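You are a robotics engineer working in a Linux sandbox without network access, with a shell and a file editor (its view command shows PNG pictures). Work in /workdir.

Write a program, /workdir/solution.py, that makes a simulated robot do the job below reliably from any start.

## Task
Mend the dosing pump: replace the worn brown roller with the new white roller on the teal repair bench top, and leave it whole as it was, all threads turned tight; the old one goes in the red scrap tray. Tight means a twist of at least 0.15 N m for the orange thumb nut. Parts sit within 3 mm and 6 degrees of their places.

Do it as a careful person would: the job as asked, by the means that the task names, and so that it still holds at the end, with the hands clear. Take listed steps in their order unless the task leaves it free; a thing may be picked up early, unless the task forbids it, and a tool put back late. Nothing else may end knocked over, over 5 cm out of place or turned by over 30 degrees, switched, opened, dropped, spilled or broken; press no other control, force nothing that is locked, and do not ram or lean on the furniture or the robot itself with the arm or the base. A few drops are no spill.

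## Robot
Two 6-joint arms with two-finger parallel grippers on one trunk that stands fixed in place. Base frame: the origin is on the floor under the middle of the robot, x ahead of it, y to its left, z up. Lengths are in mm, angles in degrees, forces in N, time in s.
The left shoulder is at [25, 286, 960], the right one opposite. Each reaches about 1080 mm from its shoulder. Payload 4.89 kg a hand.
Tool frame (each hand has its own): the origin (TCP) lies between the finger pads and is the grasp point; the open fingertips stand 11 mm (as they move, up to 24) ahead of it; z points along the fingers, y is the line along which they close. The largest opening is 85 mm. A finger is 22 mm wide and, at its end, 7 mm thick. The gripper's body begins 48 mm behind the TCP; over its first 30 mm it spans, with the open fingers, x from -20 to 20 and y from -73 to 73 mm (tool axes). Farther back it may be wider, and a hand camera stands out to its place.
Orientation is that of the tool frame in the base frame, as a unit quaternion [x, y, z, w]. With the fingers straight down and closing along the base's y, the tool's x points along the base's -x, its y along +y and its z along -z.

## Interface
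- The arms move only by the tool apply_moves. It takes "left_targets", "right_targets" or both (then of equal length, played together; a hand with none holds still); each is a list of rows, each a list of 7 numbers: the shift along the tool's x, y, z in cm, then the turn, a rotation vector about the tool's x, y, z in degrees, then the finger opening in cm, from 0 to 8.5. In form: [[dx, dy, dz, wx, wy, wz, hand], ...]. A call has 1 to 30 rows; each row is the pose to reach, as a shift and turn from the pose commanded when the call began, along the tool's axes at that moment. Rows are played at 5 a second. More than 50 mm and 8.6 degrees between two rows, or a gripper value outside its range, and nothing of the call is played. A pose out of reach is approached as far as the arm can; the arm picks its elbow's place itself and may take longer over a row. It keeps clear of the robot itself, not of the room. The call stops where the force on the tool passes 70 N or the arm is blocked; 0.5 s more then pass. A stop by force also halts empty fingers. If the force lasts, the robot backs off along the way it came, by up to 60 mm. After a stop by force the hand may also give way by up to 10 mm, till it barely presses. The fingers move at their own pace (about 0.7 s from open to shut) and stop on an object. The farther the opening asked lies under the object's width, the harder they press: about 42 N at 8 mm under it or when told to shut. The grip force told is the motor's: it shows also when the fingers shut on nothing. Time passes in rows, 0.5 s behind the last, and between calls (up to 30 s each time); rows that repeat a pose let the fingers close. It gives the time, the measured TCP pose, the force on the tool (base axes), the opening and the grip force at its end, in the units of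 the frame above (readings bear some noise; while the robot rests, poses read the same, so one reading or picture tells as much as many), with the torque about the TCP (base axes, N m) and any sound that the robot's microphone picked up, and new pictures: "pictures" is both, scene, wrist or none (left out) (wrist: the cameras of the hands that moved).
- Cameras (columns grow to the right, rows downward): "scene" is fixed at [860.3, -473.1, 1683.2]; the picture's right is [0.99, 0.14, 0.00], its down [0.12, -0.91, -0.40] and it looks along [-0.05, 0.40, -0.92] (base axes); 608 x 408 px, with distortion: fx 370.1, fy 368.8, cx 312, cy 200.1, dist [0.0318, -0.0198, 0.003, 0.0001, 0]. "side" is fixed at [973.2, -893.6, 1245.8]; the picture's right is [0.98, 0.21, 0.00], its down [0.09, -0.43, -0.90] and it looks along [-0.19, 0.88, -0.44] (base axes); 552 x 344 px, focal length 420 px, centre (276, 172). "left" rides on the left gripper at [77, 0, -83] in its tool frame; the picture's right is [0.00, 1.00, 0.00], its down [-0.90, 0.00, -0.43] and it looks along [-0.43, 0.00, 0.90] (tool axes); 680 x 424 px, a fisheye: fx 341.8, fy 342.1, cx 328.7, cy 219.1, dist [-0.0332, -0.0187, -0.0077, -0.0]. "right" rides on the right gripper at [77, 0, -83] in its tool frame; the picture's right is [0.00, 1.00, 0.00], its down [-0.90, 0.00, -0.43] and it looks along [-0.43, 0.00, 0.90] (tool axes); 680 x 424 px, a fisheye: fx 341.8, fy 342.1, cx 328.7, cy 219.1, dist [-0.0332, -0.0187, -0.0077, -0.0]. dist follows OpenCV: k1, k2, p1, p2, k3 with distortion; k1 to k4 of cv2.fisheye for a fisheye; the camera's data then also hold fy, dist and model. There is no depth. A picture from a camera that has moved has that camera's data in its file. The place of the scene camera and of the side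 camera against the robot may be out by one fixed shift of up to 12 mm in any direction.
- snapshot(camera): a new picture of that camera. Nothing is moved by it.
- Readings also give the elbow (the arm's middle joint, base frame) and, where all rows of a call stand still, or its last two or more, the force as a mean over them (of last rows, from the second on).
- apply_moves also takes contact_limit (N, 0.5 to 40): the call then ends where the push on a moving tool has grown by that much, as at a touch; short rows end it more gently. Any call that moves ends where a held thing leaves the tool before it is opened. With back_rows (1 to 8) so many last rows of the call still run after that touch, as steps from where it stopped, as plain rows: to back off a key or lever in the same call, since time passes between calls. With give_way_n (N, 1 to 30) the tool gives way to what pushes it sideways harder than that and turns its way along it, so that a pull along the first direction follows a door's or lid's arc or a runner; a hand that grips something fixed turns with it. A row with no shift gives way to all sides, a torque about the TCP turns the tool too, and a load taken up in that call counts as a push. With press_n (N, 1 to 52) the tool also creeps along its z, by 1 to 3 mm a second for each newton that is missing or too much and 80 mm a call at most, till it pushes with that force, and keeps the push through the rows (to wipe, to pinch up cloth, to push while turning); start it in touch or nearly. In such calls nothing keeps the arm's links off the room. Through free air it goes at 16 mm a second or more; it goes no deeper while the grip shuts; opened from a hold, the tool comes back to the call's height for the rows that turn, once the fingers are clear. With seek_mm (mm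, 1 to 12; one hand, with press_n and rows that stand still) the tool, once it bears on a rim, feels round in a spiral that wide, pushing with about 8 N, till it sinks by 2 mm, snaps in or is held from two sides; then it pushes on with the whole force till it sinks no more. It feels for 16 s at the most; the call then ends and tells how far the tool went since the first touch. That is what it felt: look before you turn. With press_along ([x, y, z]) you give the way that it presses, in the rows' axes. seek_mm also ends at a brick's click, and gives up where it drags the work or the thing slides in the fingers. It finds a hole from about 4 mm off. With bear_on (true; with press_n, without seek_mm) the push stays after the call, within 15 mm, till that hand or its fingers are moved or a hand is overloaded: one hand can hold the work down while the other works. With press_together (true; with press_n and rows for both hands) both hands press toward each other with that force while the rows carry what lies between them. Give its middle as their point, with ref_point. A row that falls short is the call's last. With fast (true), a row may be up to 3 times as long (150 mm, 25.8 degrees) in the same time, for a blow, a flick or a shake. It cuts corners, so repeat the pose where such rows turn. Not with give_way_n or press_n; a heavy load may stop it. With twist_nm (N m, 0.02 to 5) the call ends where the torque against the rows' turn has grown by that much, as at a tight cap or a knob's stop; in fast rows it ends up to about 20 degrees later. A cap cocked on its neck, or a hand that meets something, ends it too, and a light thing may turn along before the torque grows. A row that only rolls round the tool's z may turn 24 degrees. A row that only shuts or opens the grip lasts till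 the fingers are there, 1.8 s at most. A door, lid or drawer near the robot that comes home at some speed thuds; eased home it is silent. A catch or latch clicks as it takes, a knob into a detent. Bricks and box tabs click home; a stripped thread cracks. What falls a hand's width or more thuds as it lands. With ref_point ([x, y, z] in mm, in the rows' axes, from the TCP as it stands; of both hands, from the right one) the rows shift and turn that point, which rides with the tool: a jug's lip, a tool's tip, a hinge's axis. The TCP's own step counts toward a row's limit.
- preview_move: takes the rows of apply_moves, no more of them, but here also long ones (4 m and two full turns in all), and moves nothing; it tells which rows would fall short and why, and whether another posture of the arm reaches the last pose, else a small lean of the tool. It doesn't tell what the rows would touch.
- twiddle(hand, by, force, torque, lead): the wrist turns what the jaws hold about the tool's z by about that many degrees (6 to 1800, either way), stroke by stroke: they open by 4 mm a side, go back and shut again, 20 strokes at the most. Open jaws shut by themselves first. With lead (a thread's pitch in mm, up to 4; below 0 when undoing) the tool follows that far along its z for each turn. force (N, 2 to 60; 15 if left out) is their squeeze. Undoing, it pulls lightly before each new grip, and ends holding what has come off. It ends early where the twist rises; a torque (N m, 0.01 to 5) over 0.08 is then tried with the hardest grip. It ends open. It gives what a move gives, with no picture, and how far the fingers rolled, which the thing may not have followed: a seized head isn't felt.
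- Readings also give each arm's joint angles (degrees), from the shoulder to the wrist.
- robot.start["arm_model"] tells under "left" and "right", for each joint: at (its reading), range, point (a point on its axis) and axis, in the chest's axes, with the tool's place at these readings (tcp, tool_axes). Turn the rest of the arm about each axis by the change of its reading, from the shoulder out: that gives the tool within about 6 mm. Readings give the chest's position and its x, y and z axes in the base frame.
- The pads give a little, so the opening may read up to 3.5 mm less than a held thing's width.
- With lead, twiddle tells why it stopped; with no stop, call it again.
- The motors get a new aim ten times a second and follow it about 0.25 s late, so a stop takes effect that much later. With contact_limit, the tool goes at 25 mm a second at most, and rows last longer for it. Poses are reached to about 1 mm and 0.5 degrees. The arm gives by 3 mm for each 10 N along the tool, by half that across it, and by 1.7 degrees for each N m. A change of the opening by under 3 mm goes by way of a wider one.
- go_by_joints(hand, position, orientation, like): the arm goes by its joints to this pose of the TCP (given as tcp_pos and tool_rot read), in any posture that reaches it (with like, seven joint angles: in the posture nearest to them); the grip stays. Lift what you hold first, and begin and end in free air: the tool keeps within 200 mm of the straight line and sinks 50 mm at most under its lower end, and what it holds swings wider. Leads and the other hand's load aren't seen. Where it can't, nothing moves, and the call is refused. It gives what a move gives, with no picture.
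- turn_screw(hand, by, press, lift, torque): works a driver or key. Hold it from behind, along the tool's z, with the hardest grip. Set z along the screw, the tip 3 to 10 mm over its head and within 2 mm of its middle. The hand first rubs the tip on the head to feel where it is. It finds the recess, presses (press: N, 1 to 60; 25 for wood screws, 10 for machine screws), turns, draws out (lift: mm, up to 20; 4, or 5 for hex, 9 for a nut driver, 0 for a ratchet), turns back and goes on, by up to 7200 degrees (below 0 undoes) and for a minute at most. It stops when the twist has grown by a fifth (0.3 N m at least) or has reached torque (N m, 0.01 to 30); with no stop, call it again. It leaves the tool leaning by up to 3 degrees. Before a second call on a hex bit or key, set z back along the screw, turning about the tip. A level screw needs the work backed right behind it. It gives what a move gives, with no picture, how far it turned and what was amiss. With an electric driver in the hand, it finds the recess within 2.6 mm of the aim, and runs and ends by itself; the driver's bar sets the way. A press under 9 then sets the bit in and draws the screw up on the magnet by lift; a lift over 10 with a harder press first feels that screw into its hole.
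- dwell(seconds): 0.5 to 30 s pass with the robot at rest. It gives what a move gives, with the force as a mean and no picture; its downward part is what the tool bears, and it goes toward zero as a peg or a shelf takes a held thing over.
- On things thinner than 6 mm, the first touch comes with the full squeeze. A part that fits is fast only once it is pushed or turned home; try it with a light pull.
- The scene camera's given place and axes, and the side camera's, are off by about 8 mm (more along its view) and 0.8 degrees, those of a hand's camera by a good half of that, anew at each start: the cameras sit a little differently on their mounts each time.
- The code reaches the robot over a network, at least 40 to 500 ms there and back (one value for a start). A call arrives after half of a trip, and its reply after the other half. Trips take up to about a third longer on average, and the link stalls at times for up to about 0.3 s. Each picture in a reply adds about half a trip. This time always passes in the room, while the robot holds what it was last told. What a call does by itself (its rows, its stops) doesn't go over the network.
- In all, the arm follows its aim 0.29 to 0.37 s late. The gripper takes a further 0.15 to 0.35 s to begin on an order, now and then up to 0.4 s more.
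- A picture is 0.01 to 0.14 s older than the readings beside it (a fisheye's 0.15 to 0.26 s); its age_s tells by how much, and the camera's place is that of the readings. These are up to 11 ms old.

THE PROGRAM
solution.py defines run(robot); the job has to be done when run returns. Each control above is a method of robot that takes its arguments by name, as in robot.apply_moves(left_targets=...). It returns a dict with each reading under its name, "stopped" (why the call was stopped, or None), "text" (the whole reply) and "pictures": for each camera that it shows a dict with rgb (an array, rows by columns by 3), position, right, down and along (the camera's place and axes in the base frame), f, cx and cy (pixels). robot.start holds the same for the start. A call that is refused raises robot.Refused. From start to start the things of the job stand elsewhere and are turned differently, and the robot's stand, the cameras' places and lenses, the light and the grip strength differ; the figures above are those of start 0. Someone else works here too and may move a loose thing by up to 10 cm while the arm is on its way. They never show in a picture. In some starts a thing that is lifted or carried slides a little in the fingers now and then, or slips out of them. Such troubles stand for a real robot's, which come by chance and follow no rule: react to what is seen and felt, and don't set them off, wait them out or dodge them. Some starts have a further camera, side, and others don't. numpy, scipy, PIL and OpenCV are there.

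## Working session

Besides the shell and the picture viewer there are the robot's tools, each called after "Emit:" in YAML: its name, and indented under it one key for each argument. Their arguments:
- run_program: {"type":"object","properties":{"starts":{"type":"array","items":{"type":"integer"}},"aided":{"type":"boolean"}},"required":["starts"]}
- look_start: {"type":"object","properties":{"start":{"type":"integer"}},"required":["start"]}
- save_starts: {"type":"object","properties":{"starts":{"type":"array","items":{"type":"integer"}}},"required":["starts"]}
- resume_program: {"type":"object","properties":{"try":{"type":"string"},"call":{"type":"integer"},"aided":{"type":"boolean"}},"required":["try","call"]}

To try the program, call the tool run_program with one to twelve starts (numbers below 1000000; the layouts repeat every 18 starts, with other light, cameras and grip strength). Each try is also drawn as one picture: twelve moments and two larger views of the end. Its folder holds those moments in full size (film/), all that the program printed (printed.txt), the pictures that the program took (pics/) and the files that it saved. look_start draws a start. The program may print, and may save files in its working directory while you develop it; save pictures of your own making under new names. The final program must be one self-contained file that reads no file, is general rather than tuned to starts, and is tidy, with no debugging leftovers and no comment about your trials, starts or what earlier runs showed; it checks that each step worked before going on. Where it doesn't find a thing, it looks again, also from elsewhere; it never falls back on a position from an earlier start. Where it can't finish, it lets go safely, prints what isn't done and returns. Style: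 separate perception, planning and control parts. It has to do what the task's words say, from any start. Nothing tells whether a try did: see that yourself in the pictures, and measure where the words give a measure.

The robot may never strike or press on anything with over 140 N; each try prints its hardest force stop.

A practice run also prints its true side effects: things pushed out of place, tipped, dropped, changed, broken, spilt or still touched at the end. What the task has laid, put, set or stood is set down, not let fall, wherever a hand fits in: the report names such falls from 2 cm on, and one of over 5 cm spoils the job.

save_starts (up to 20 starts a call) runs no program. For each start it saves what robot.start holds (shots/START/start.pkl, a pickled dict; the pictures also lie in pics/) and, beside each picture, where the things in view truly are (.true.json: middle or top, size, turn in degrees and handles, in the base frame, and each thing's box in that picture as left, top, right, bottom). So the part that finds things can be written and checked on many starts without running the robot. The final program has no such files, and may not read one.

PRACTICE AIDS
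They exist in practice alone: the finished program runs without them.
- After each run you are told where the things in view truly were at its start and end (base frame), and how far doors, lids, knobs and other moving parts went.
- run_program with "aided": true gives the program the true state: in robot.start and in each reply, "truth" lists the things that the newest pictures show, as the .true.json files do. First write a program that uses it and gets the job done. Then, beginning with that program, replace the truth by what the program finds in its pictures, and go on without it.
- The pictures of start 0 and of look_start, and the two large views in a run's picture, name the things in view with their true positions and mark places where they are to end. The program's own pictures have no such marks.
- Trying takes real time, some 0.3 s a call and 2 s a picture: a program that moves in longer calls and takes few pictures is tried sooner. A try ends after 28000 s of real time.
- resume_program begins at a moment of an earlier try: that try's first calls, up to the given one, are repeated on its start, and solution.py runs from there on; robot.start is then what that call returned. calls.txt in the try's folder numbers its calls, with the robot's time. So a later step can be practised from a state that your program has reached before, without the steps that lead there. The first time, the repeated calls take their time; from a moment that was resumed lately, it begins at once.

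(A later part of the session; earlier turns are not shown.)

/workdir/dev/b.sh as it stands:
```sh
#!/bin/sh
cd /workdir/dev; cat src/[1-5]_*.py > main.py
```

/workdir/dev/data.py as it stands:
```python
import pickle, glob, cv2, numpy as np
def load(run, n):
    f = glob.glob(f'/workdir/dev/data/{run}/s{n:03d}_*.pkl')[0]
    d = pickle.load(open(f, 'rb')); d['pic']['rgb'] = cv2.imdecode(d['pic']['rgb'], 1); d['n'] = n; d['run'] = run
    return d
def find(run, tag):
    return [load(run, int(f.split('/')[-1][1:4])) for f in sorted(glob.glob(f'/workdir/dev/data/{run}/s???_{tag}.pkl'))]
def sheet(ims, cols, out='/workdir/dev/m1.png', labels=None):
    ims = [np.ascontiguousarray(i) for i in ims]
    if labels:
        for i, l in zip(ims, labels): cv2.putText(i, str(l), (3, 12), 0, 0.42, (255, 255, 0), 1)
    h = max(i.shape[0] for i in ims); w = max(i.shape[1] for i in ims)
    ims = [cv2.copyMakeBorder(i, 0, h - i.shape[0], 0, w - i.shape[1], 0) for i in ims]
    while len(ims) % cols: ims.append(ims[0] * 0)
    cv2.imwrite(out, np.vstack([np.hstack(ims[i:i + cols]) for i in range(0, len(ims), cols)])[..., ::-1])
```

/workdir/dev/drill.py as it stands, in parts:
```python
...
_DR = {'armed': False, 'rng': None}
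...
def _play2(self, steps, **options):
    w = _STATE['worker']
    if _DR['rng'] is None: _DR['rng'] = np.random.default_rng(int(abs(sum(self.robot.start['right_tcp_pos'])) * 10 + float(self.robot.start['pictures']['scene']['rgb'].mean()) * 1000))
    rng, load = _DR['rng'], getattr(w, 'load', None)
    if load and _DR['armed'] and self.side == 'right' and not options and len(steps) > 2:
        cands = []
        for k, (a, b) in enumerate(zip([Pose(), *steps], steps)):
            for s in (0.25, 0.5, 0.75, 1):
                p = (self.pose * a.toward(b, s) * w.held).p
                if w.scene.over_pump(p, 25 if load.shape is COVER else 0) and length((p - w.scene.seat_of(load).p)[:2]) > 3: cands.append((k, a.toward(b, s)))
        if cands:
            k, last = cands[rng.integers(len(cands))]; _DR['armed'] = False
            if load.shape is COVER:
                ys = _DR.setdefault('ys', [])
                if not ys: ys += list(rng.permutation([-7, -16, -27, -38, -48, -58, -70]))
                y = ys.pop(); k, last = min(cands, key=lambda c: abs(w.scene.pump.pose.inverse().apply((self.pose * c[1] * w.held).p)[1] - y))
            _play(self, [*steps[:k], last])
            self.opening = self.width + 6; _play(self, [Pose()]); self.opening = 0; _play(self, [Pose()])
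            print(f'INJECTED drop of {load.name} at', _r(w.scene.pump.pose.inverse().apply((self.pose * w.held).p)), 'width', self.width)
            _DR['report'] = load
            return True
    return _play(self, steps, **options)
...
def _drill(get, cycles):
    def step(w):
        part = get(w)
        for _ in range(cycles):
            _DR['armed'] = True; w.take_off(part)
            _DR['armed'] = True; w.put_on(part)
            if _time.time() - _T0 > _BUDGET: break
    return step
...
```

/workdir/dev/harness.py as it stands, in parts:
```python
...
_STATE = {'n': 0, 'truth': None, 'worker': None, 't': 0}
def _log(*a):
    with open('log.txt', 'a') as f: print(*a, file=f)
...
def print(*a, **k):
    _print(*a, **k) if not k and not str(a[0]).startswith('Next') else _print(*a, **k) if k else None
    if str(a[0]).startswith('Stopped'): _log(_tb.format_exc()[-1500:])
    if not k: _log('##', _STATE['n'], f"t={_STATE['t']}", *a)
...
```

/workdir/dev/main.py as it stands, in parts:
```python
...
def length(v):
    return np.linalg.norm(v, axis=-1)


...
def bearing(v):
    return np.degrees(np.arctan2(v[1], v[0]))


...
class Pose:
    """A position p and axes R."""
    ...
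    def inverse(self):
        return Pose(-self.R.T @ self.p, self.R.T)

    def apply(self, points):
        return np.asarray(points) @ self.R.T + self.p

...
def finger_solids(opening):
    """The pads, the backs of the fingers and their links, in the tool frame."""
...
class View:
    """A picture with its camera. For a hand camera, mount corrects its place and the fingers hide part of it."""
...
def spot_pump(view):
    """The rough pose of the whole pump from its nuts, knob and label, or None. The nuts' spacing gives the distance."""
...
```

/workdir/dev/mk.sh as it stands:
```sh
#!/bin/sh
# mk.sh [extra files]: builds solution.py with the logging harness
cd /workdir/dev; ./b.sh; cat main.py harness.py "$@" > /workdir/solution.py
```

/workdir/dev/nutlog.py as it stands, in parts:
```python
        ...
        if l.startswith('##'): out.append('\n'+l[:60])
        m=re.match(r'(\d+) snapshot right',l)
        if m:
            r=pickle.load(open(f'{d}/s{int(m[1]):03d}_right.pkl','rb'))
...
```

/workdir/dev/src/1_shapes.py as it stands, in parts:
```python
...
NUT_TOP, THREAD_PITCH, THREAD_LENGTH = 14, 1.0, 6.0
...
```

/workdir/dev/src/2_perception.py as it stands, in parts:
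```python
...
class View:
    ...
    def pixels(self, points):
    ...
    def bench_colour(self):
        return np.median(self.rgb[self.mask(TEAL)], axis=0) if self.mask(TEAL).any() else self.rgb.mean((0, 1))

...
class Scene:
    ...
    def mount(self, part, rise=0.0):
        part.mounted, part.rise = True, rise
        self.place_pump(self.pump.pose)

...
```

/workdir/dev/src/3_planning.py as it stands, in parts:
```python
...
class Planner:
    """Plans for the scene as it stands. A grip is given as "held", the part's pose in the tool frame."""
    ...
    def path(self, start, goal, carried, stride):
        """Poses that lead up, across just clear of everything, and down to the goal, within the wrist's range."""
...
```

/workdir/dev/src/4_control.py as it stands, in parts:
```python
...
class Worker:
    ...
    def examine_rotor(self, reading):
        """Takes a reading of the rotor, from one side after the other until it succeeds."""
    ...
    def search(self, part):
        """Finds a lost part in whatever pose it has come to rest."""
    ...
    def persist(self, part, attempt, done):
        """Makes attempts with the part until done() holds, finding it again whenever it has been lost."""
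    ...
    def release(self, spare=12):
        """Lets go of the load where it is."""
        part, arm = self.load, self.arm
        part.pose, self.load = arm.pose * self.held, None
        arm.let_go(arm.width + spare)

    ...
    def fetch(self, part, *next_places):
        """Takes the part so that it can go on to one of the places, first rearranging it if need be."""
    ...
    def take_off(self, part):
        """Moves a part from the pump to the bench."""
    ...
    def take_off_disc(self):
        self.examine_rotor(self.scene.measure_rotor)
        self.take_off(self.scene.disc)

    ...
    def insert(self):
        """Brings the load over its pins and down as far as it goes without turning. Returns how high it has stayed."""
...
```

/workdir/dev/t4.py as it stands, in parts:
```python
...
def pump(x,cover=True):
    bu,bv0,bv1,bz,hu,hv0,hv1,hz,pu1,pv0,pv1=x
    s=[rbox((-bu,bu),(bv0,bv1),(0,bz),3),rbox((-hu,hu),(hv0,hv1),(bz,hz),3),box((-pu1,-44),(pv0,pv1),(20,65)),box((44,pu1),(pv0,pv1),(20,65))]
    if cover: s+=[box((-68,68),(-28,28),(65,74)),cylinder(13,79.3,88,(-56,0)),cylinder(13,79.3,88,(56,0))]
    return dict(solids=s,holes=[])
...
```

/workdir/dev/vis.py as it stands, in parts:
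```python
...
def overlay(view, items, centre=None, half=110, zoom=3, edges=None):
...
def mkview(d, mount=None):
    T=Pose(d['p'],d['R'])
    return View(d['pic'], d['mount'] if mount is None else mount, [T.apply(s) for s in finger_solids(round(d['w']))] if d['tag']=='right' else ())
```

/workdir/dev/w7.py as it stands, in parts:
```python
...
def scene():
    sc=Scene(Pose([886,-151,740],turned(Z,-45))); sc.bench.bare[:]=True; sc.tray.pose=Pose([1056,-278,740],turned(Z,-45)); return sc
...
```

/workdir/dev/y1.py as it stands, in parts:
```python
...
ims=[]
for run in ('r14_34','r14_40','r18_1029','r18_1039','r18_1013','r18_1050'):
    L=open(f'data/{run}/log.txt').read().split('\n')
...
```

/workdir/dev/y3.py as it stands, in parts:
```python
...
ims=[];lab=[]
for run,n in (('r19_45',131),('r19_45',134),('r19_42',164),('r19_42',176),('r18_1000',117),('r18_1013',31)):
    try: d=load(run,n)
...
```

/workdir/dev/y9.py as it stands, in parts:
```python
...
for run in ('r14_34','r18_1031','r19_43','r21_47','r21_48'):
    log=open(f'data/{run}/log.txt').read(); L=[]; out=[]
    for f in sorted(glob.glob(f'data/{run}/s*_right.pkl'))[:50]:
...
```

Emit:
save_starts:
  starts: [3000,3001,3002,3003,3004,3005,3006,3007,3008,3009,3010,3011,3012,3013,3014,3015,3016,3017,3018,3019]

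```text
shots/3000: start.pkl, pics/000_scene.true.json, pics/000_right.true.json, pics/000_left.true.json, pics/000_side.true.json
shots/3001: start.pkl, pics/000_scene.true.json, pics/000_right.true.json, pics/000_left.true.json, pics/000_side.true.json
shots/3002: start.pkl, pics/000_scene.true.json, pics/000_right.true.json, pics/000_left.true.json, pics/000_side.true.json
shots/3003: start.pkl, pics/000_scene.true.json, pics/000_right.true.json, pics/000_left.true.json, pics/000_side.true.json
shots/3004: start.pkl, pics/000_scene.true.json, pics/000_right.true.json, pics/000_left.true.json, pics/000_side.true.json
shots/3005: start.pkl, pics/000_scene.true.json, pics/000_right.true.json, pics/000_left.true.json, pics/000_side.true.json
shots/3006: start.pkl, pics/000_scene.true.json, pics/000_right.true.json, pics/000_left.true.json, pics/000_side.true.json
shots/3007: start.pkl, pics/000_scene.true.json, pics/000_right.true.json, pics/000_left.true.json, pics/000_side.true.json
shots/3008: start.pkl, pics/000_scene.true.json, pics/000_right.true.json, pics/000_left.true.json, pics/000_side.true.json
shots/3009: start.pkl, pics/000_scene.true.json, pics/000_right.true.json, pics/000_left.true.json, pics/000_side.true.json
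shots/3010: start.pkl, pics/000_scene.true.json, pics/000_right.true.json, pics/000_left.true.json, pics/000_side.true.json
shots/3011: start.pkl, pics/000_scene.true.json, pics/000_right.true.json, pics/000_left.true.json, pics/000_side.true.json
shots/3012: start.pkl, pics/000_scene.true.json, pics/000_right.true.json, pics/000_left.true.json, pics/000_side.true.json
shots/3013: start.pkl, pics/000_scene.true.json, pics/000_right.true.json, pics/000_left.true.json, pics/000_side.true.json
shots/3014: start.pkl, pics/000_scene.true.json, pics/000_right.true.json, pics/000_left.true.json, pics/000_side.true.json
shots/3015: start.pkl, pics/000_scene.true.json, pics/000_right.true.json, pics/000_left.true.json, pics/000_side.true.json
shots/3016: start.pkl, pics/000_scene.true.json, pics/000_right.true.json, pics/000_left.true.json, pics/000_side.true.json
shots/3017: start.pkl, pics/000_scene.true.json, pics/000_right.true.json, pics/000_left.true.json, pics/000_side.true.json
shots/3018: start.pkl, pics/000_scene.true.json, pics/000_right.true.json, pics/000_left.true.json, pics/000_side.true.json
shots/3019: start.pkl, pics/000_scene.true.json, pics/000_right.true.json, pics/000_left.true.json, pics/000_side.true.json
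```

Emit:
save_starts:
  starts: [3020,3021,3022,3023,3024,3025,3026,3027,3028,3029,3030,3031,3032,3033,3034,3035,3036,3037,3038,3039]

```text
shots/3020: start.pkl, pics/000_scene.true.json, pics/000_right.true.json, pics/000_left.true.json, pics/000_side.true.json
shots/3021: start.pkl, pics/000_scene.true.json, pics/000_right.true.json, pics/000_left.true.json, pics/000_side.true.json
shots/3022: start.pkl, pics/000_scene.true.json, pics/000_right.true.json, pics/000_left.true.json, pics/000_side.true.json
shots/3023: start.pkl, pics/000_scene.true.json, pics/000_right.true.json, pics/000_left.true.json, pics/000_side.true.json
shots/3024: start.pkl, pics/000_scene.true.json, pics/000_right.true.json, pics/000_left.true.json, pics/000_side.true.json
shots/3025: start.pkl, pics/000_scene.true.json, pics/000_right.true.json, pics/000_left.true.json, pics/000_side.true.json
shots/3026: start.pkl, pics/000_scene.true.json, pics/000_right.true.json, pics/000_left.true.json, pics/000_side.true.json
shots/3027: start.pkl, pics/000_scene.true.json, pics/000_right.true.json, pics/000_left.true.json, pics/000_side.true.json
shots/3028: start.pkl, pics/000_scene.true.json, pics/000_right.true.json, pics/000_left.true.json, pics/000_side.true.json
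shots/3029: start.pkl, pics/000_scene.true.json, pics/000_right.true.json, pics/000_left.true.json, pics/000_side.true.json
shots/3030: start.pkl, pics/000_scene.true.json, pics/000_right.true.json, pics/000_left.true.json, pics/000_side.true.json
shots/3031: start.pkl, pics/000_scene.true.json, pics/000_right.true.json, pics/000_left.true.json, pics/000_side.true.json
shots/3032: start.pkl, pics/000_scene.true.json, pics/000_right.true.json, pics/000_left.true.json, pics/000_side.true.json
shots/3033: start.pkl, pics/000_scene.true.json, pics/000_right.true.json, pics/000_left.true.json, pics/000_side.true.json
shots/3034: start.pkl, pics/000_scene.true.json, pics/000_right.true.json, pics/000_left.true.json, pics/000_side.true.json
shots/3035: start.pkl, pics/000_scene.true.json, pics/000_right.true.json, pics/000_left.true.json, pics/000_side.true.json
shots/3036: start.pkl, pics/000_scene.true.json, pics/000_right.true.json, pics/000_left.true.json, pics/000_side.true.json
shots/3037: start.pkl, pics/000_scene.true.json, pics/000_right.true.json, pics/000_left.true.json, pics/000_side.true.json
shots/3038: start.pkl, pics/000_scene.true.json, pics/000_right.true.json, pics/000_left.true.json, pics/000_side.true.json
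shots/3039: start.pkl, pics/000_scene.true.json, pics/000_right.true.json, pics/000_left.true.json, pics/000_side.true.json
```

Emit:
save_starts:
  starts: [3040,3041,3042,3043,3044,3045,3046,3047,3048,3049,3050,3051,3052,3053,3054,3055,3056,3057,3058,3059]

```text
shots/3040: start.pkl, pics/000_scene.true.json, pics/000_right.true.json, pics/000_left.true.json, pics/000_side.true.json
shots/3041: start.pkl, pics/000_scene.true.json, pics/000_right.true.json, pics/000_left.true.json, pics/000_side.true.json
shots/3042: start.pkl, pics/000_scene.true.json, pics/000_right.true.json, pics/000_left.true.json, pics/000_side.true.json
shots/3043: start.pkl, pics/000_scene.true.json, pics/000_right.true.json, pics/000_left.true.json, pics/000_side.true.json
shots/3044: start.pkl, pics/000_scene.true.json, pics/000_right.true.json, pics/000_left.true.json, pics/000_side.true.json
shots/3045: start.pkl, pics/000_scene.true.json, pics/000_right.true.json, pics/000_left.true.json, pics/000_side.true.json
shots/3046: start.pkl, pics/000_scene.true.json, pics/000_right.true.json, pics/000_left.true.json, pics/000_side.true.json
shots/3047: start.pkl, pics/000_scene.true.json, pics/000_right.true.json, pics/000_left.true.json, pics/000_side.true.json
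shots/3048: start.pkl, pics/000_scene.true.json, pics/000_right.true.json, pics/000_left.true.json, pics/000_side.true.json
shots/3049: start.pkl, pics/000_scene.true.json, pics/000_right.true.json, pics/000_left.true.json, pics/000_side.true.json
shots/3050: start.pkl, pics/000_scene.true.json, pics/000_right.true.json, pics/000_left.true.json, pics/000_side.true.json
shots/3051: start.pkl, pics/000_scene.true.json, pics/000_right.true.json, pics/000_left.true.json, pics/000_side.true.json
shots/3052: start.pkl, pics/000_scene.true.json, pics/000_right.true.json, pics/000_left.true.json, pics/000_side.true.json
shots/3053: start.pkl, pics/000_scene.true.json, pics/000_right.true.json, pics/000_left.true.json, pics/000_side.true.json
shots/3054: start.pkl, pics/000_scene.true.json, pics/000_right.true.json, pics/000_left.true.json, pics/000_side.true.json
shots/3055: start.pkl, pics/000_scene.true.json, pics/000_right.true.json, pics/000_left.true.json, pics/000_side.true.json
shots/3056: start.pkl, pics/000_scene.true.json, pics/000_right.true.json, pics/000_left.true.json, pics/000_side.true.json
shots/3057: start.pkl, pics/000_scene.true.json, pics/000_right.true.json, pics/000_left.true.json, pics/000_side.true.json
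shots/3058: start.pkl, pics/000_scene.true.json, pics/000_right.true.json, pics/000_left.true.json, pics/000_side.true.json
shots/3059: start.pkl, pics/000_scene.true.json, pics/000_right.true.json, pics/000_left.true.json, pics/000_side.true.json
```

Emit:
save_starts:
  starts: [3060,3061,3062,3063,3064,3065,3066,3067,3068,3069,3070,3071,3072,3073,3074,3075,3076,3077,3078,3079]

```text
shots/3060: start.pkl, pics/000_scene.true.json, pics/000_right.true.json, pics/000_left.true.json, pics/000_side.true.json
shots/3061: start.pkl, pics/000_scene.true.json, pics/000_right.true.json, pics/000_left.true.json, pics/000_side.true.json
shots/3062: start.pkl, pics/000_scene.true.json, pics/000_right.true.json, pics/000_left.true.json, pics/000_side.true.json
shots/3063: start.pkl, pics/000_scene.true.json, pics/000_right.true.json, pics/000_left.true.json, pics/000_side.true.json
shots/3064: start.pkl, pics/000_scene.true.json, pics/000_right.true.json, pics/000_left.true.json, pics/000_side.true.json
shots/3065: start.pkl, pics/000_scene.true.json, pics/000_right.true.json, pics/000_left.true.json, pics/000_side.true.json
shots/3066: start.pkl, pics/000_scene.true.json, pics/000_right.true.json, pics/000_left.true.json, pics/000_side.true.json
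shots/3067: start.pkl, pics/000_scene.true.json, pics/000_right.true.json, pics/000_left.true.json, pics/000_side.true.json
shots/3068: start.pkl, pics/000_scene.true.json, pics/000_right.true.json, pics/000_left.true.json, pics/000_side.true.json
shots/3069: start.pkl, pics/000_scene.true.json, pics/000_right.true.json, pics/000_left.true.json, pics/000_side.true.json
shots/3070: start.pkl, pics/000_scene.true.json, pics/000_right.true.json, pics/000_left.true.json, pics/000_side.true.json
shots/3071: start.pkl, pics/000_scene.true.json, pics/000_right.true.json, pics/000_left.true.json, pics/000_side.true.json
shots/3072: start.pkl, pics/000_scene.true.json, pics/000_right.true.json, pics/000_left.true.json, pics/000_side.true.json
shots/3073: start.pkl, pics/000_scene.true.json, pics/000_right.true.json, pics/000_left.true.json, pics/000_side.true.json
shots/3074: start.pkl, pics/000_scene.true.json, pics/000_right.true.json, pics/000_left.true.json, pics/000_side.true.json
shots/3075: start.pkl, pics/000_scene.true.json, pics/000_right.true.json, pics/000_left.true.json, pics/000_side.true.json
shots/3076: start.pkl, pics/000_scene.true.json, pics/000_right.true.json, pics/000_left.true.json, pics/000_side.true.json
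shots/3077: start.pkl, pics/000_scene.true.json, pics/000_right.true.json, pics/000_left.true.json, pics/000_side.true.json
shots/3078: start.pkl, pics/000_scene.true.json, pics/000_right.true.json, pics/000_left.true.json, pics/000_side.true.json
shots/3079: start.pkl, pics/000_scene.true.json, pics/000_right.true.json, pics/000_left.true.json, pics/000_side.true.json
```

Emit:
save_starts:
  starts: [3080,3081,3082,3083,3084,3085,3086,3087,3088,3089,3090,3091,3092,3093,3094,3095,3096,3097,3098,3099]

```text
shots/3080: start.pkl, pics/000_scene.true.json, pics/000_right.true.json, pics/000_left.true.json, pics/000_side.true.json
shots/3081: start.pkl, pics/000_scene.true.json, pics/000_right.true.json, pics/000_left.true.json, pics/000_side.true.json
shots/3082: start.pkl, pics/000_scene.true.json, pics/000_right.true.json, pics/000_left.true.json, pics/000_side.true.json
shots/3083: start.pkl, pics/000_scene.true.json, pics/000_right.true.json, pics/000_left.true.json, pics/000_side.true.json
shots/3084: start.pkl, pics/000_scene.true.json, pics/000_right.true.json, pics/000_left.true.json, pics/000_side.true.json
shots/3085: start.pkl, pics/000_scene.true.json, pics/000_right.true.json, pics/000_left.true.json, pics/000_side.true.json
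shots/3086: start.pkl, pics/000_scene.true.json, pics/000_right.true.json, pics/000_left.true.json, pics/000_side.true.json
shots/3087: start.pkl, pics/000_scene.true.json, pics/000_right.true.json, pics/000_left.true.json, pics/000_side.true.json
shots/3088: start.pkl, pics/000_scene.true.json, pics/000_right.true.json, pics/000_left.true.json, pics/000_side.true.json
shots/3089: start.pkl, pics/000_scene.true.json, pics/000_right.true.json, pics/000_left.true.json, pics/000_side.true.json
shots/3090: start.pkl, pics/000_scene.true.json, pics/000_right.true.json, pics/000_left.true.json, pics/000_side.true.json
shots/3091: start.pkl, pics/000_scene.true.json, pics/000_right.true.json, pics/000_left.true.json, pics/000_side.true.json
shots/3092: start.pkl, pics/000_scene.true.json, pics/000_right.true.json, pics/000_left.true.json, pics/000_side.true.json
shots/3093: start.pkl, pics/000_scene.true.json, pics/000_right.true.json, pics/000_left.true.json, pics/000_side.true.json
shots/3094: start.pkl, pics/000_scene.true.json, pics/000_right.true.json, pics/000_left.true.json, pics/000_side.true.json
shots/3095: start.pkl, pics/000_scene.true.json, pics/000_right.true.json, pics/000_left.true.json, pics/000_side.true.json
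shots/3096: start.pkl, pics/000_scene.true.json, pics/000_right.true.json, pics/000_left.true.json, pics/000_side.true.json
shots/3097: start.pkl, pics/000_scene.true.json, pics/000_right.true.json, pics/000_left.true.json, pics/000_side.true.json
shots/3098: start.pkl, pics/000_scene.true.json, pics/000_right.true.json, pics/000_left.true.json, pics/000_side.true.json
shots/3099: start.pkl, pics/000_scene.true.json, pics/000_right.true.json, pics/000_left.true.json, pics/000_side.true.json
```

```bash
cd /workdir/dev; cat x8.py
```

```text
import json,glob,pickle,os
from main import *
H=[]
for s in range(1000,1060):
    st=pickle.load(open(f'../shots/{s}/start.pkl','rb'))
    T=json.load(open(f'../shots/{s}/pics/000_scene.true.json')); T=T['things'] if isinstance(T,dict) else T
    disc=next(t for t in T if 'disc' in t['name']); true=np.r_[disc['centre'][:2],740]
    out=f'{s}'
    for cam in ('scene','side'):
        v=View(st['pictures'][cam]); p=spot_pump(v)
        out+=f' {cam} '+('None' if p is None else f'{length(p.p-true):.0f}/{wrapped(p.yaw+45):.0f}')
    for cam in ('right','left'):
        v=View(st['pictures'][cam],opening=85); h,sa,b=cv2.split(v.hsv)
        m=(h>130)&(h<215)&(sa>0.2)&(b>40)&v.visible
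        m=ndimage.binary_erosion(m,iterations=4)
        if m.sum()>3000:
            H.append([*np.percentile(h[m],(3,97)),*np.percentile(sa[m],(3,50))]); out+=f' {cam} {np.round(H[-1],2).tolist()}'
    if 'None' in out or s%10==0: print(out)
H=np.array(H); print(len(H),H.min(0),H.max(0)); print(np.sort(H[:,0])[:6].round(),np.sort(H[:,1])[-6:].round(),np.sort(H[:,2])[:6].round(2))
```

```bash
cd /workdir/dev; cat > z1.py <<'E'
import json,glob,pickle,os
from main import *
NOM = Pose((77, 0, -83), np.array([Y, (-0.9025, 0, -0.4307), (-0.4307, 0, 0.9025)]).T)
rows=[]; S=list(range(3000,3100))
for s in S:
    st=pickle.load(open(f'../shots/{s}/start.pkl','rb'))
    T=json.load(open(f'../shots/{s}/pics/000_scene.true.json')); T=T['things'] if isinstance(T,dict) else T
    disc=next((t for t in T if 'disc' in t['name']),None); true=np.r_[disc['centre'][:2],740] if disc else None
    e=[]
    for cam in ('scene','side'):
        p=spot_pump(View(st['pictures'][cam])); e.append(999 if p is None else length(p.p-true) if disc else -1)
    tool=Pose(st['right_tcp_pos'],Rotation.from_quat(st['right_tool_rot']).as_matrix())
    v=View(st['pictures']['right'],fingers=[tool.apply(x) for x in finger_solids(85)])
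    off=NOM.inverse().apply(tool.inverse().apply(v.stated.p))
    h,sa,b=cv2.split(v.hsv); m=ndimage.binary_erosion((h>130)&(h<215)&(sa>0.15)&(b>30)&v.visible,iterations=4)
    raw=st['pictures']['right']['rgb'].astype(np.float32); noise=np.median(np.abs(raw-cv2.GaussianBlur(raw,(0,0),1.5))[m]) if m.sum()>500 else np.nan
    col=[np.median(x[m]) if m.sum()>500 else np.nan for x in (h,sa,b)]
    g=cv2.cvtColor(raw,cv2.COLOR_RGB2GRAY); sharp=np.percentile(np.abs(cv2.Laplacian(cv2.GaussianBlur(g,(0,0),.7),-1)),99.7)/np.percentile(np.abs(cv2.Laplacian(cv2.GaussianBlur(g,(0,0),2),-1)),99.7)
    rows.append([*e,*off,*col,noise,sharp,*st['chest position'],bearing(np.array(st['chest axes'][0])),*tool.p])
rows=np.array(rows); S=np.array(S)
for k,name in enumerate('scene side offx offy offz hue sat bright noise sharp cx cy cz cyaw tx ty tz'.split()):
    o=[i for i in np.argsort(rows[:,k]) if np.isfinite(rows[i,k])]
    print(name,'med %.2f'%np.nanmedian(rows[:,k]),'low',[(int(S[i]),round(float(rows[i,k]),2)) for i in o[:2]],'high',[(int(S[i]),round(float(rows[i,k]),2)) for i in o[-3:]])
print('both fail',S[(rows[:,0]>80)&(rows[:,1]>80)],'scene none',S[rows[:,0]==999],'scene wrong',S[(rows[:,0]>80)&(rows[:,0]<999)])
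E
python z1.py
```

```text
scene med 17.54 low [(3059, 3.69), (3015, 4.48)] high [(3064, 36.08), (3063, 37.14), (3029, 38.08)]
side med 9.48 low [(3072, 2.53), (3080, 2.79)] high [(3045, 23.32), (3032, 999.0), (3026, 999.0)]
offx med 0.10 low [(3031, -0.6), (3039, -0.6)] high [(3058, 0.6), (3090, 0.6), (3038, 0.7)]
offy med -0.34 low [(3078, -2.42), (3041, -1.41)] high [(3060, 0.23), (3057, 0.24), (3037, 0.27)]
offz med 0.73 low [(3011, 0.28), (3094, 0.32)] high [(3041, 1.1), (3073, 1.12), (3045, 1.21)]
hue med 175.82 low [(3080, 163.56), (3074, 164.52)] high [(3031, 184.44), (3042, 185.07), (3012, 185.37)]
sat med 0.43 low [(3021, 0.37), (3045, 0.37)] high [(3030, 0.48), (3075, 0.49), (3012, 0.5)]
bright med 156.82 low [(3003, 115.25), (3026, 126.0)] high [(3098, 180.42), (3033, 182.44), (3077, 187.2)]
noise med 0.53 low [(3082, 0.49), (3046, 0.49)] high [(3081, 0.57), (3014, 0.57), (3012, 0.58)]
sharp med 4.09 low [(3046, 2.68), (3082, 2.68)] high [(3011, 5.53), (3015, 5.73), (3030, 5.75)]
cx med 0.00 low [(3048, -0.2), (3063, -0.2)] high [(3085, 0.2), (3072, 0.2), (3098, 0.2)]
cy med 0.00 low [(3007, -0.2), (3021, -0.2)] high [(3058, 0.2), (3051, 0.2), (3093, 0.2)]
cz med 960.00 low [(3006, 959.8), (3047, 959.8)] high [(3093, 960.2), (3021, 960.3), (3085, 960.3)]
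cyaw med -0.01 low [(3003, -0.01), (3007, -0.01)] high [(3069, 0.0), (3098, 0.0), (3099, 0.0)]
tx med 582.95 low [(3079, 478.1), (3008, 491.8)] high [(3013, 689.0), (3053, 691.5), (3081, 703.8)]
ty med -382.45 low [(3010, -543.2), (3057, -530.3)] high [(3025, -255.7), (3034, -254.5), (3007, -248.4)]
tz med 1041.70 low [(3002, 995.0), (3031, 995.3)] high [(3010, 1102.7), (3037, 1103.1), (3043, 1103.8)]
both fail [] scene none [] scene wrong []
```

```bash
cd /workdir/dev; cat > z2.py <<'E'
from data import *; from vis import *
import re
ims=[]
for run in ('r14_34','r14_36','r18_1000','r18_1039'):
    log=open(f'data/{run}/log.txt').read(); i=log.index('> scrap_worn_roller')
    n=int(re.search(r'\n(\d+) snapshot right',log[i:]).group(1)); d=load(run,n); v=mkview(d); pump=Pose(*d['pump'])
    c=v.pixels(pump.apply((0,-15,40)))[0].astype(int); rel=v.rgb.min(2)/v.bench_colour.max()
    crop=lambda im: np.ascontiguousarray(im[max(c[1]-140,0):c[1]+140,max(c[0]-165,0):c[0]+165][::-1,::-1])
    m=np.zeros_like(v.rgb); m[rel>0.6]=(90,0,0); m[rel>0.75]=(200,120,0); m[rel>0.9]=(255,255,0); m[rel>1.05]=255
    ims+=[crop(v.rgb.astype(np.uint8)),crop(m.astype(np.uint8))]
sheet(ims,4)
E
python z2.py
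```

```text
Traceback (most recent call last):
  File "/workdir/dev/z2.py", line 5, in <module>
    log=open(f'data/{run}/log.txt').read(); i=log.index('> scrap_worn_roller')
                                              ~~~~~~~~~^^^^^^^^^^^^^^^^^^^^^^^
ValueError: substring not found
```

View /workdir/dev/m1.png

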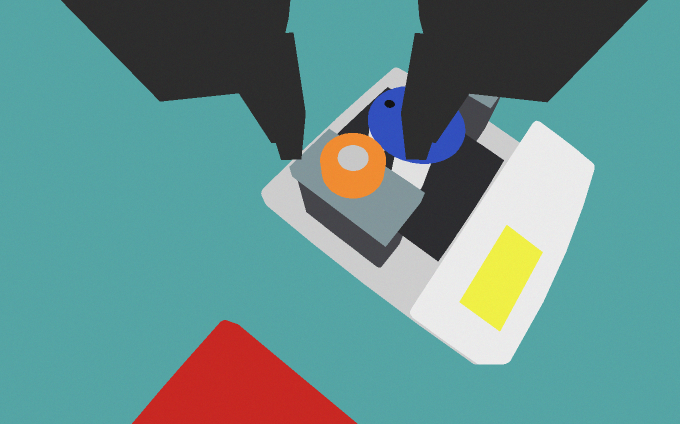

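```bash
cd /workdir/dev; sed -i "s/i=log.index('> scrap_worn_roller')/i=log.rindex('> track_pump',0,log.index('> grasp worn roller'))-60/" z2.py; python z2.py
```

```text
(no output)
```

View /workdir/dev/m1.png

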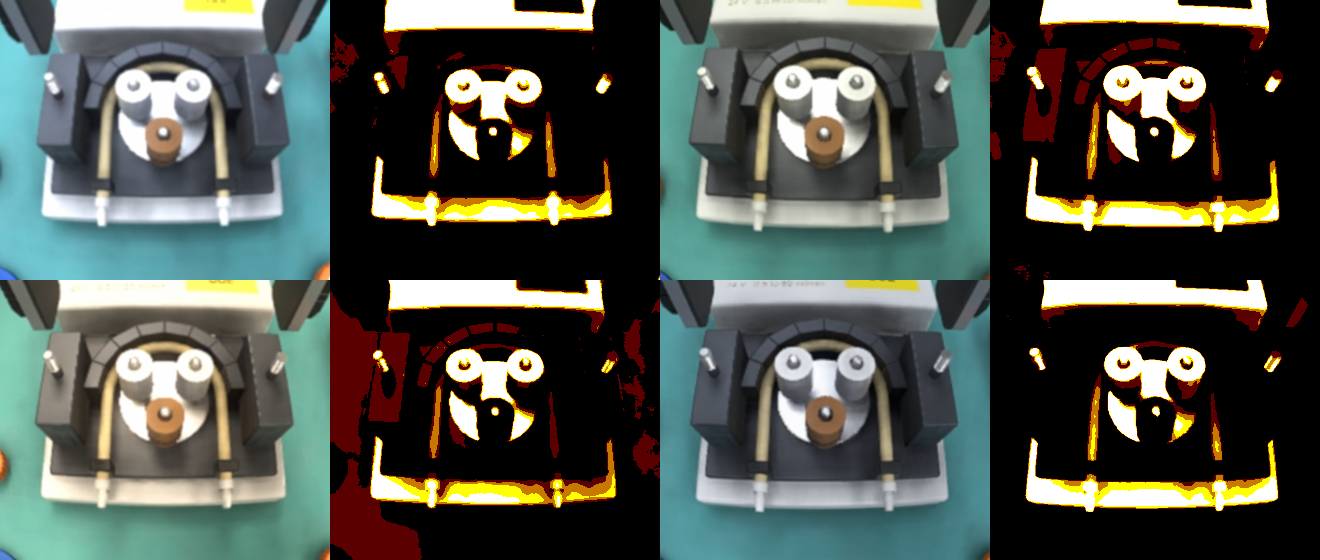

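```bash
cd /workdir/dev; cat > mode_NR.py <<'E'
def _nut_cycles(w):
    for k in range(8):
        part = w.scene.nuts[k % 2]
        def attempt():
            if w.load is None: w.fetch(part, Planner.on_seat)
            w.insert(); w.release(spare=9); w.scene.mount(part, THREAD_LENGTH)
        _DR['armed'] = True; w.persist(part, attempt, lambda: part.mounted)
        _DR['armed'] = True; w.take_off(part)
        if _time.time() - _T0 > _BUDGET: break
def _roller_cycles(w):
    w.take_off(w.scene.cover); w.take_off_disc(); w.examine_rotor(w.scene.identify_worn_roller)
    _drill(lambda w: w.scene.worn_roller, 8)(w)
def _pick(w):
    (_nut_cycles if _NUTS(w.robot.start['pictures']['scene']['position']) else _roller_cycles)(w)
STEPS = STEPS[:3] + (('drill', _pick),)
_BUDGET = 2100
E
python - <<'E' >> mode_NR.py
import pickle
print('_NUTS = lambda p: any(length(np.array(p) - q) < 0.5 for q in', [list(map(float,pickle.load(open(f'/workdir/shots/{s}/start.pkl','rb'))['pictures']['scene']['position'])) for s in (3078,3080)], ')')
E
tail -1 mode_NR.py; sed -i "s/print(f'INJECTED drop/_log(f'INJECTED drop/" drill.py; cat >> mode_NR.py <<'E'
_print0 = print
def print(*a, **k):
    if str(a[0]).startswith(('Trying', 'LANDED')): _log('##', _STATE['n'], *a)
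    else: _print0(*a, **k)
E
./mk.sh drill.py mode_NR.py; python -c "import sys; sys.path.insert(0,'/workdir'); import solution"
```

```text
_NUTS = lambda p: any(length(np.array(p) - q) < 0.5 for q in [[756.4, -388.3, 1723.9], [418.4, -82.9, 1758.4]] )
```

Emit:
run_program:
  starts: [47,3078,3080,3003]
  aided: true

```text
start 47: the program ran to its end; ended at 451 s after 171 calls; force stops 0; side effects: none; picture: runs/027_start47/film.png
truly, at the start (base frame, mm): white roller middle [771.0, 64.0, 753.0], turned -110.0 degrees; white roller middle [904.0, -156.0, 786.0], turned -45.0 degrees; white roller middle [881.0, -132.0, 786.0], turned -45.0 degrees; blue rotor disc middle [886.0, -151.0, 809.0], turned -45.0 degrees; clear pump cover middle [886.0, -151.0, 810.0], turned -45.0 degrees; orange thumb nut middle [846.0, -111.0, 822.0], turned -45.0 degrees; orange thumb nut middle [926.0, -190.0, 822.0], turned -45.0 degrees; worn brown roller middle [873.0, -164.0, 786.0], turned -45.0 degrees; scrap top [1056.0, -278.0, 744.0], turned -45.0 degrees
truly, at the end (base frame, mm): white roller middle [771.0, 64.0, 753.0], turned -110.0 degrees; white roller middle [904.0, -156.0, 786.0], turned -45.0 degrees; white roller middle [881.0, -132.0, 786.0], turned -45.0 degrees; blue rotor disc middle [717.0, -157.0, 750.0], turned -45.0 degrees; clear pump cover middle [793.0, -257.0, 744.0], turned -45.0 degrees; orange thumb nut middle [774.0, -94.0, 747.0], turned -19.0 degrees; orange thumb nut middle [890.0, -311.0, 747.0], turned 18.0 degrees; worn brown roller middle [867.0, -147.0, 783.0], turned 43.0 degrees; scrap top [1056.0, -278.0, 744.0], turned -45.0 degrees; dosing pump middle [903.0, -134.0, 783.0], turned -45.0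 degrees
cal [-8.29, 5.94, -17.39, -0.23, -0.05, 0.32] [886.11, -151.26, 739.66] -45.15 0.29
Stopped, because there is no way to grip the worn roller. Not done: drill.
calls 171 pics 24 sim 450.9 wall 904 cpu 41

start 3078: the program ran to its end; ended at 1226 s after 547 calls; force stops 0; side effects: none; picture: runs/027_start3078/film.png
truly, at the start (base frame, mm): white roller middle [714.0, -9.0, 753.0], turned -55.0 degrees; white roller middle [881.0, -132.0, 786.0], turned -45.0 degrees; blue rotor disc middle [886.0, -151.0, 809.0], turned -45.0 degrees; clear pump cover middle [886.0, -151.0, 810.0], turned -45.0 degrees; orange thumb nut middle [846.0, -111.0, 822.0], turned -45.0 degrees; orange thumb nut middle [926.0, -190.0, 822.0], turned -45.0 degrees; worn brown roller middle [873.0, -164.0, 786.0], turned -45.0 degrees; scrap top [1056.0, -278.0, 744.0], turned -45.0 degrees
truly, at the end (base frame, mm): white roller middle [692.0, 12.0, 750.0], turned -136.0 degrees; white roller middle [881.0, -133.0, 786.0], turned -45.0 degrees; blue rotor disc middle [886.0, -151.0, 809.0], turned -45.0 degrees; clear pump cover middle [886.0, -151.0, 810.0], turned -45.0 degrees; orange thumb nut middle [703.0, -34.0, 747.0], turned -155.0 degrees; orange thumb nut middle [901.0, -352.0, 747.0], turned 93.0 degrees; worn brown roller middle [872.0, -165.0, 786.0], turned -45.0 degrees; scrap top [1056.0, -278.0, 744.0], turned -45.0 degrees; dosing pump middle [902.0, -134.0, 783.0], turned -45.0 degrees
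cal [1.78, 7.97, -0.36, -0.12, -0.12, 0.18] [885.74, -150.44, 739.57] -44.95 0.24
The pump is mended.
calls 547 pics 112 sim 1225.9 wall 2194 cpu 189

start 3080: the program ran to its end; ended at 1248 s after 583 calls; force stops 0; side effects: none; picture: runs/027_start3080/film.png
truly, at the start (base frame, mm): white roller middle [775.0, -103.0, 753.0], turned -55.0 degrees; white roller middle [904.0, -156.0, 786.0], turned -45.0 degrees; white roller middle [881.0, -132.0, 786.0], turned -45.0 degrees; blue rotor disc middle [886.0, -151.0, 809.0], turned -45.0 degrees; clear pump cover middle [886.0, -151.0, 810.0], turned -45.0 degrees; orange thumb nut middle [846.0, -111.0, 822.0], turned -45.0 degrees; orange thumb nut middle [926.0, -190.0, 822.0], turned -45.0 degrees; worn brown roller middle [873.0, -164.0, 786.0], turned -45.0 degrees; scrap top [1056.0, -278.0, 744.0], turned -45.0 degrees
truly, at the end (base frame, mm): white roller middle [775.0, -103.0, 753.0], turned -55.0 degrees; white roller middle [904.0, -156.0, 786.0], turned -45.0 degrees; white roller middle [881.0, -133.0, 786.0], turned -45.0 degrees; blue rotor disc middle [886.0, -151.0, 809.0], turned -45.0 degrees; clear pump cover middle [886.0, -152.0, 810.0], turned -44.0 degrees; orange thumb nut middle [735.0, -9.0, 747.0], turned 99.0 degrees; orange thumb nut middle [890.0, -310.0, 747.0], turned 163.0 degrees; worn brown roller middle [872.0, -165.0, 786.0], turned -45.0 degrees; scrap top [1056.0, -279.0, 744.0], turned -45.0 degrees; dosing pump middle [902.0, -135.0, 783.0], turned -45.0 degrees
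cal [1.03, -2.14, -5.37, -0.11, -0.07, -0.09] [885.76, -150.87, 739.83] -45.08 0.27
The pump is mended.
calls 583 pics 100 sim 1248.1 wall 2310 cpu 200

start 3003: the program ran to its end; ended at 555 s after 269 calls; force stops 0; side effects: none; picture: runs/027_start3003/film.png
truly, at the start (base frame, mm): white roller middle [805.0, -26.0, 753.0], turned -133.0 degrees; blue rotor disc middle [886.0, -221.0, 809.0], turned -45.0 degrees; clear pump cover middle [886.0, -222.0, 810.0], turned -45.0 degrees; orange thumb nut middle [846.0, -182.0, 822.0], turned -45.0 degrees; orange thumb nut middle [926.0, -261.0, 822.0], turned -45.0 degrees; worn brown roller middle [873.0, -235.0, 786.0], turned -45.0 degrees; scrap top [960.0, -351.0, 744.0], turned 48.0 degrees
truly, at the end (base frame, mm): white roller middle [806.0, -26.0, 753.0], turned -134.0 degrees; white roller middle [904.0, -226.0, 786.0], turned -45.0 degrees; white roller middle [882.0, -203.0, 786.0], turned -43.0 degrees; blue rotor disc middle [702.0, -214.0, 750.0], turned -46.0 degrees; clear pump cover middle [780.0, -314.0, 744.0], turned -45.0 degrees; orange thumb nut middle [772.0, -166.0, 747.0], turned -11.0 degrees; orange thumb nut middle [846.0, -396.0, 747.0], turned 24.0 degrees; worn brown roller middle [864.0, -212.0, 788.0], turned -19.0 degrees; scrap top [960.0, -351.0, 744.0], turned 48.0 degrees; dosing pump middle [903.0, -205.0, 783.0], turned -45.0 degrees; red scrap tray middle [960.0, -351.0, 753.0], turned 48.0 degrees
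cal [2.99, -0.26, -1.15, -0.21, 0.04, -0.33] [885.43, -221.4, 739.55] -44.9 0.29
Stopped, because there is no way to grip the worn roller. Not done: drill.
calls 269 pics 43 sim 555.0 wall 1095 cpu 71
```

```bash
cd /workdir/dev; for s in 47 3078 3080 3003; do mkdir -p data/r22_$s; cp ../runs/022_start$s/*.pkl ../runs/022_start$s/log.txt data/r22_$s/; echo == $s; grep -E "INJECTED|LANDED|Trying|Stopped" data/r22_$s/log.txt | grep -v "slipped out" | sed 's/INJECTED drop of [a-z ]* at/drop/; s/ width.*//; s/LANDED [a-z ]*/->/; s/Trying again: the //; s/## //' | uniq -f1 | tr '\n' ';' | cut -c1-1500; echo; done
```

```text
== 47

== 3078

== 3080

== 3003
cp: cannot stat '../runs/022_start47/*.pkl': No such file or directory
cp: cannot stat '../runs/022_start47/log.txt': No such file or directory
grep: data/r22_47/log.txt: No such file or directory
cp: cannot stat '../runs/022_start3078/*.pkl': No such file or directory
cp: cannot stat '../runs/022_start3078/log.txt': No such file or directory
grep: data/r22_3078/log.txt: No such file or directory
cp: cannot stat '../runs/022_start3080/*.pkl': No such file or directory
cp: cannot stat '../runs/022_start3080/log.txt': No such file or directory
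grep: data/r22_3080/log.txt: No such file or directory
cp: cannot stat '../runs/022_start3003/*.pkl': No such file or directory
cp: cannot stat '../runs/022_start3003/log.txt': No such file or directory
grep: data/r22_3003/log.txt: No such file or directory
```

```bash
cd /workdir/dev; rmdir data/r22_*; for s in 47 3078 3080 3003; do mkdir -p data/r27_$s; cp ../runs/027_start$s/*.pkl ../runs/027_start$s/log.txt data/r27_$s/; echo == $s; grep -E "INJECTED|LANDED|Trying|Stopped" data/r27_$s/log.txt | grep -v "slipped out" | sed 's/INJECTED drop of [a-z ]* at/drop/; s/ width.*//; s/LANDED [a-z ]*/->/; s/Trying again: the //; s/## //; s/\.[0-9]//g; s/ yaw.*//; s/, /,/g' | tr '\n' ';' | cut -c1-1500; echo; done; cat > z3.py <<'E'
from data import *; from vis import *
import re
ims=[]
for run in ('r27_47','r27_3003'):
    fs=sorted(glob.glob(f'data/{run}/s*_right.pkl'))[-2:]
    for f in fs:
        d=load(run,int(f.split('/')[-1][1:4])); v=mkview(d); pump=Pose(*d['pump'])
        ims.append(overlay(v,[],centre=v.pixels(pump.apply((-10,-15,40)))[0],half=110,zoom=1.5))
    t=[t for t in d['truth'] if 'brown' in t['name']][0]; print(pump.inverse().apply(t['centre']).round(),t['tilt'],t['yaw']+45)
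sheet(ims,4)
E
python z3.py
```

```text
== 47
drop [-9,-16,94];166 ->[-17,-11,43] tilt 90;169 t=434 Stopped,because there is no way to grip the worn roller. Not done: drill.;

== 3078
119 left thumb nut was not where it had been.;drop [-65,-3,102];149 ->[-98,-143,12] tilt 90;drop [-64,-4,101];243 ->[-235,-205,7] tilt 0;278 right thumb nut did not sit well in the fingers.;drop [69,-22,101];302 ->[99,-8,7] tilt 180;drop [69,-25,96];409 ->[154,-131,7] tilt 0;drop [-64,-8,98];436 ->[-458,-231,12] tilt 90;drop [-60,-0,101];511 ->[-212,-44,7] tilt 0;

== 3080
drop [-68,-2,102];138 ->[-184,64,7] tilt 0;drop [-72,-3,100];190 ->[-114,45,7] tilt 0;drop [68,-26,96];217 ->[97,-35,7] tilt 180;drop [74,-32,92];324 ->[129,-39,12] tilt 90;drop [-70,12,102];351 ->[-208,91,12] tilt 90;drop [-69,-2,101];438 ->[-207,-6,7] tilt 0;drop [57,-5,104];500 ->[63,-22,87] tilt 90;drop [66,-20,98];561 ->[68,-20,82] tilt 0;

== 3003
drop [-69,1,100];167 ->[-100,1,13] tilt 0;drop [-61,-5,100];186 ->[-233,88,10] tilt 90;drop [-36,-8,105];249 ->[-21,-9,48] tilt 121;261 worn roller could not be gripped.;267 t=542 Stopped,because there is no way to grip the worn roller. Not done: drill.;

[-17. -11.  43.] 90 88.0
[-22.  -9.  48.] 118 26.0
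```

View /workdir/dev/m1.png

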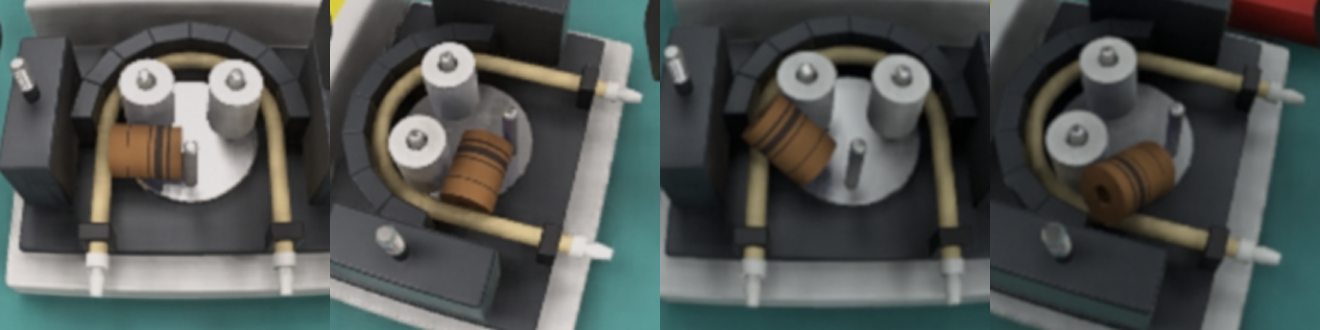

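```bash
cd /workdir; cat > dev/z4.py <<'E'
import glob,re,collections,numpy as np
C=collections.Counter(); n=0; per=[]
for d in sorted(glob.glob('runs/0*_start*')):
    k=int(d[5:8])
    if k not in (10,11,12,13,14,18,20): continue
    t=open(d+'/printed.txt').read()
    if 'INJECT' in t: continue
    n+=1; s=re.findall(r'the ([a-z ]*?) slipped',t); C.update(s); per.append(len(s))
    try: log=open(d+'/log.txt').read()
    except Exception: continue
    for m in re.finditer(r'##.*the ([a-z ]*?) slipped',log):
        before=log[:m.start()]; i=before.rindex('> lift'); rows=re.findall(r'\n\d+ t=([\d.]+) .*?-> (\[.*?\])',before[i-400:])
        pump=np.array(eval(re.findall(r'pump (\[.*?\])',before)[-1])); q=np.array(eval(rows[-1][1]))-pump
        print(d[5:],m.group(1),'at',[round(float(v)) for v in ((q[0]-q[1])/2**.5,(q[0]+q[1])/2**.5,q[2])],'calls since lift',len(re.findall(r'\n\d+ t=',before[i:])))
print(n,dict(C),per)
E
python dev/z4.py
```

```text
014_start39 white roller at [-75, -43, 108] calls since lift 3
014_start39 left thumb nut at [-102, -35, 109] calls since lift 3
018_start1016 cover at [0, 2, 110] calls since lift 1
018_start1027 right thumb nut at [116, -110, 51] calls since lift 2
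24 {'white roller': 1, 'left thumb nut': 1, 'cover': 3, 'right thumb nut': 1} [0, 0, 0, 0, 0, 0, 0, 0, 0, 2, 0, 0, 0, 0, 1, 1, 0, 0, 0, 0, 0, 0, 0, 2]
```

```bash
cd /workdir/dev; ./b.sh; awk 'length>120{print FILENAME": "FNR}' main.py; python - <<'E'
import re,ast
s=open('/workdir/dev/main.py').read(); t=ast.parse(s)
names=[n.name for n in ast.walk(t) if isinstance(n,(ast.FunctionDef,ast.ClassDef))]+[x.id for n in t.body if isinstance(n,ast.Assign) for a in n.targets for x in ast.walk(a) if isinstance(x,ast.Name)]
print('used once:',[n for n in set(names) if len(re.findall(rf'\b{n}\b',s))<2]); print(len(s.splitlines()))
E
rm -rf src_v5; cp -r src src_v5; cp main.py main_v5.py; cp main.py ../solution.py
```

```text
used once: ['run', '__mul__']
1843
```

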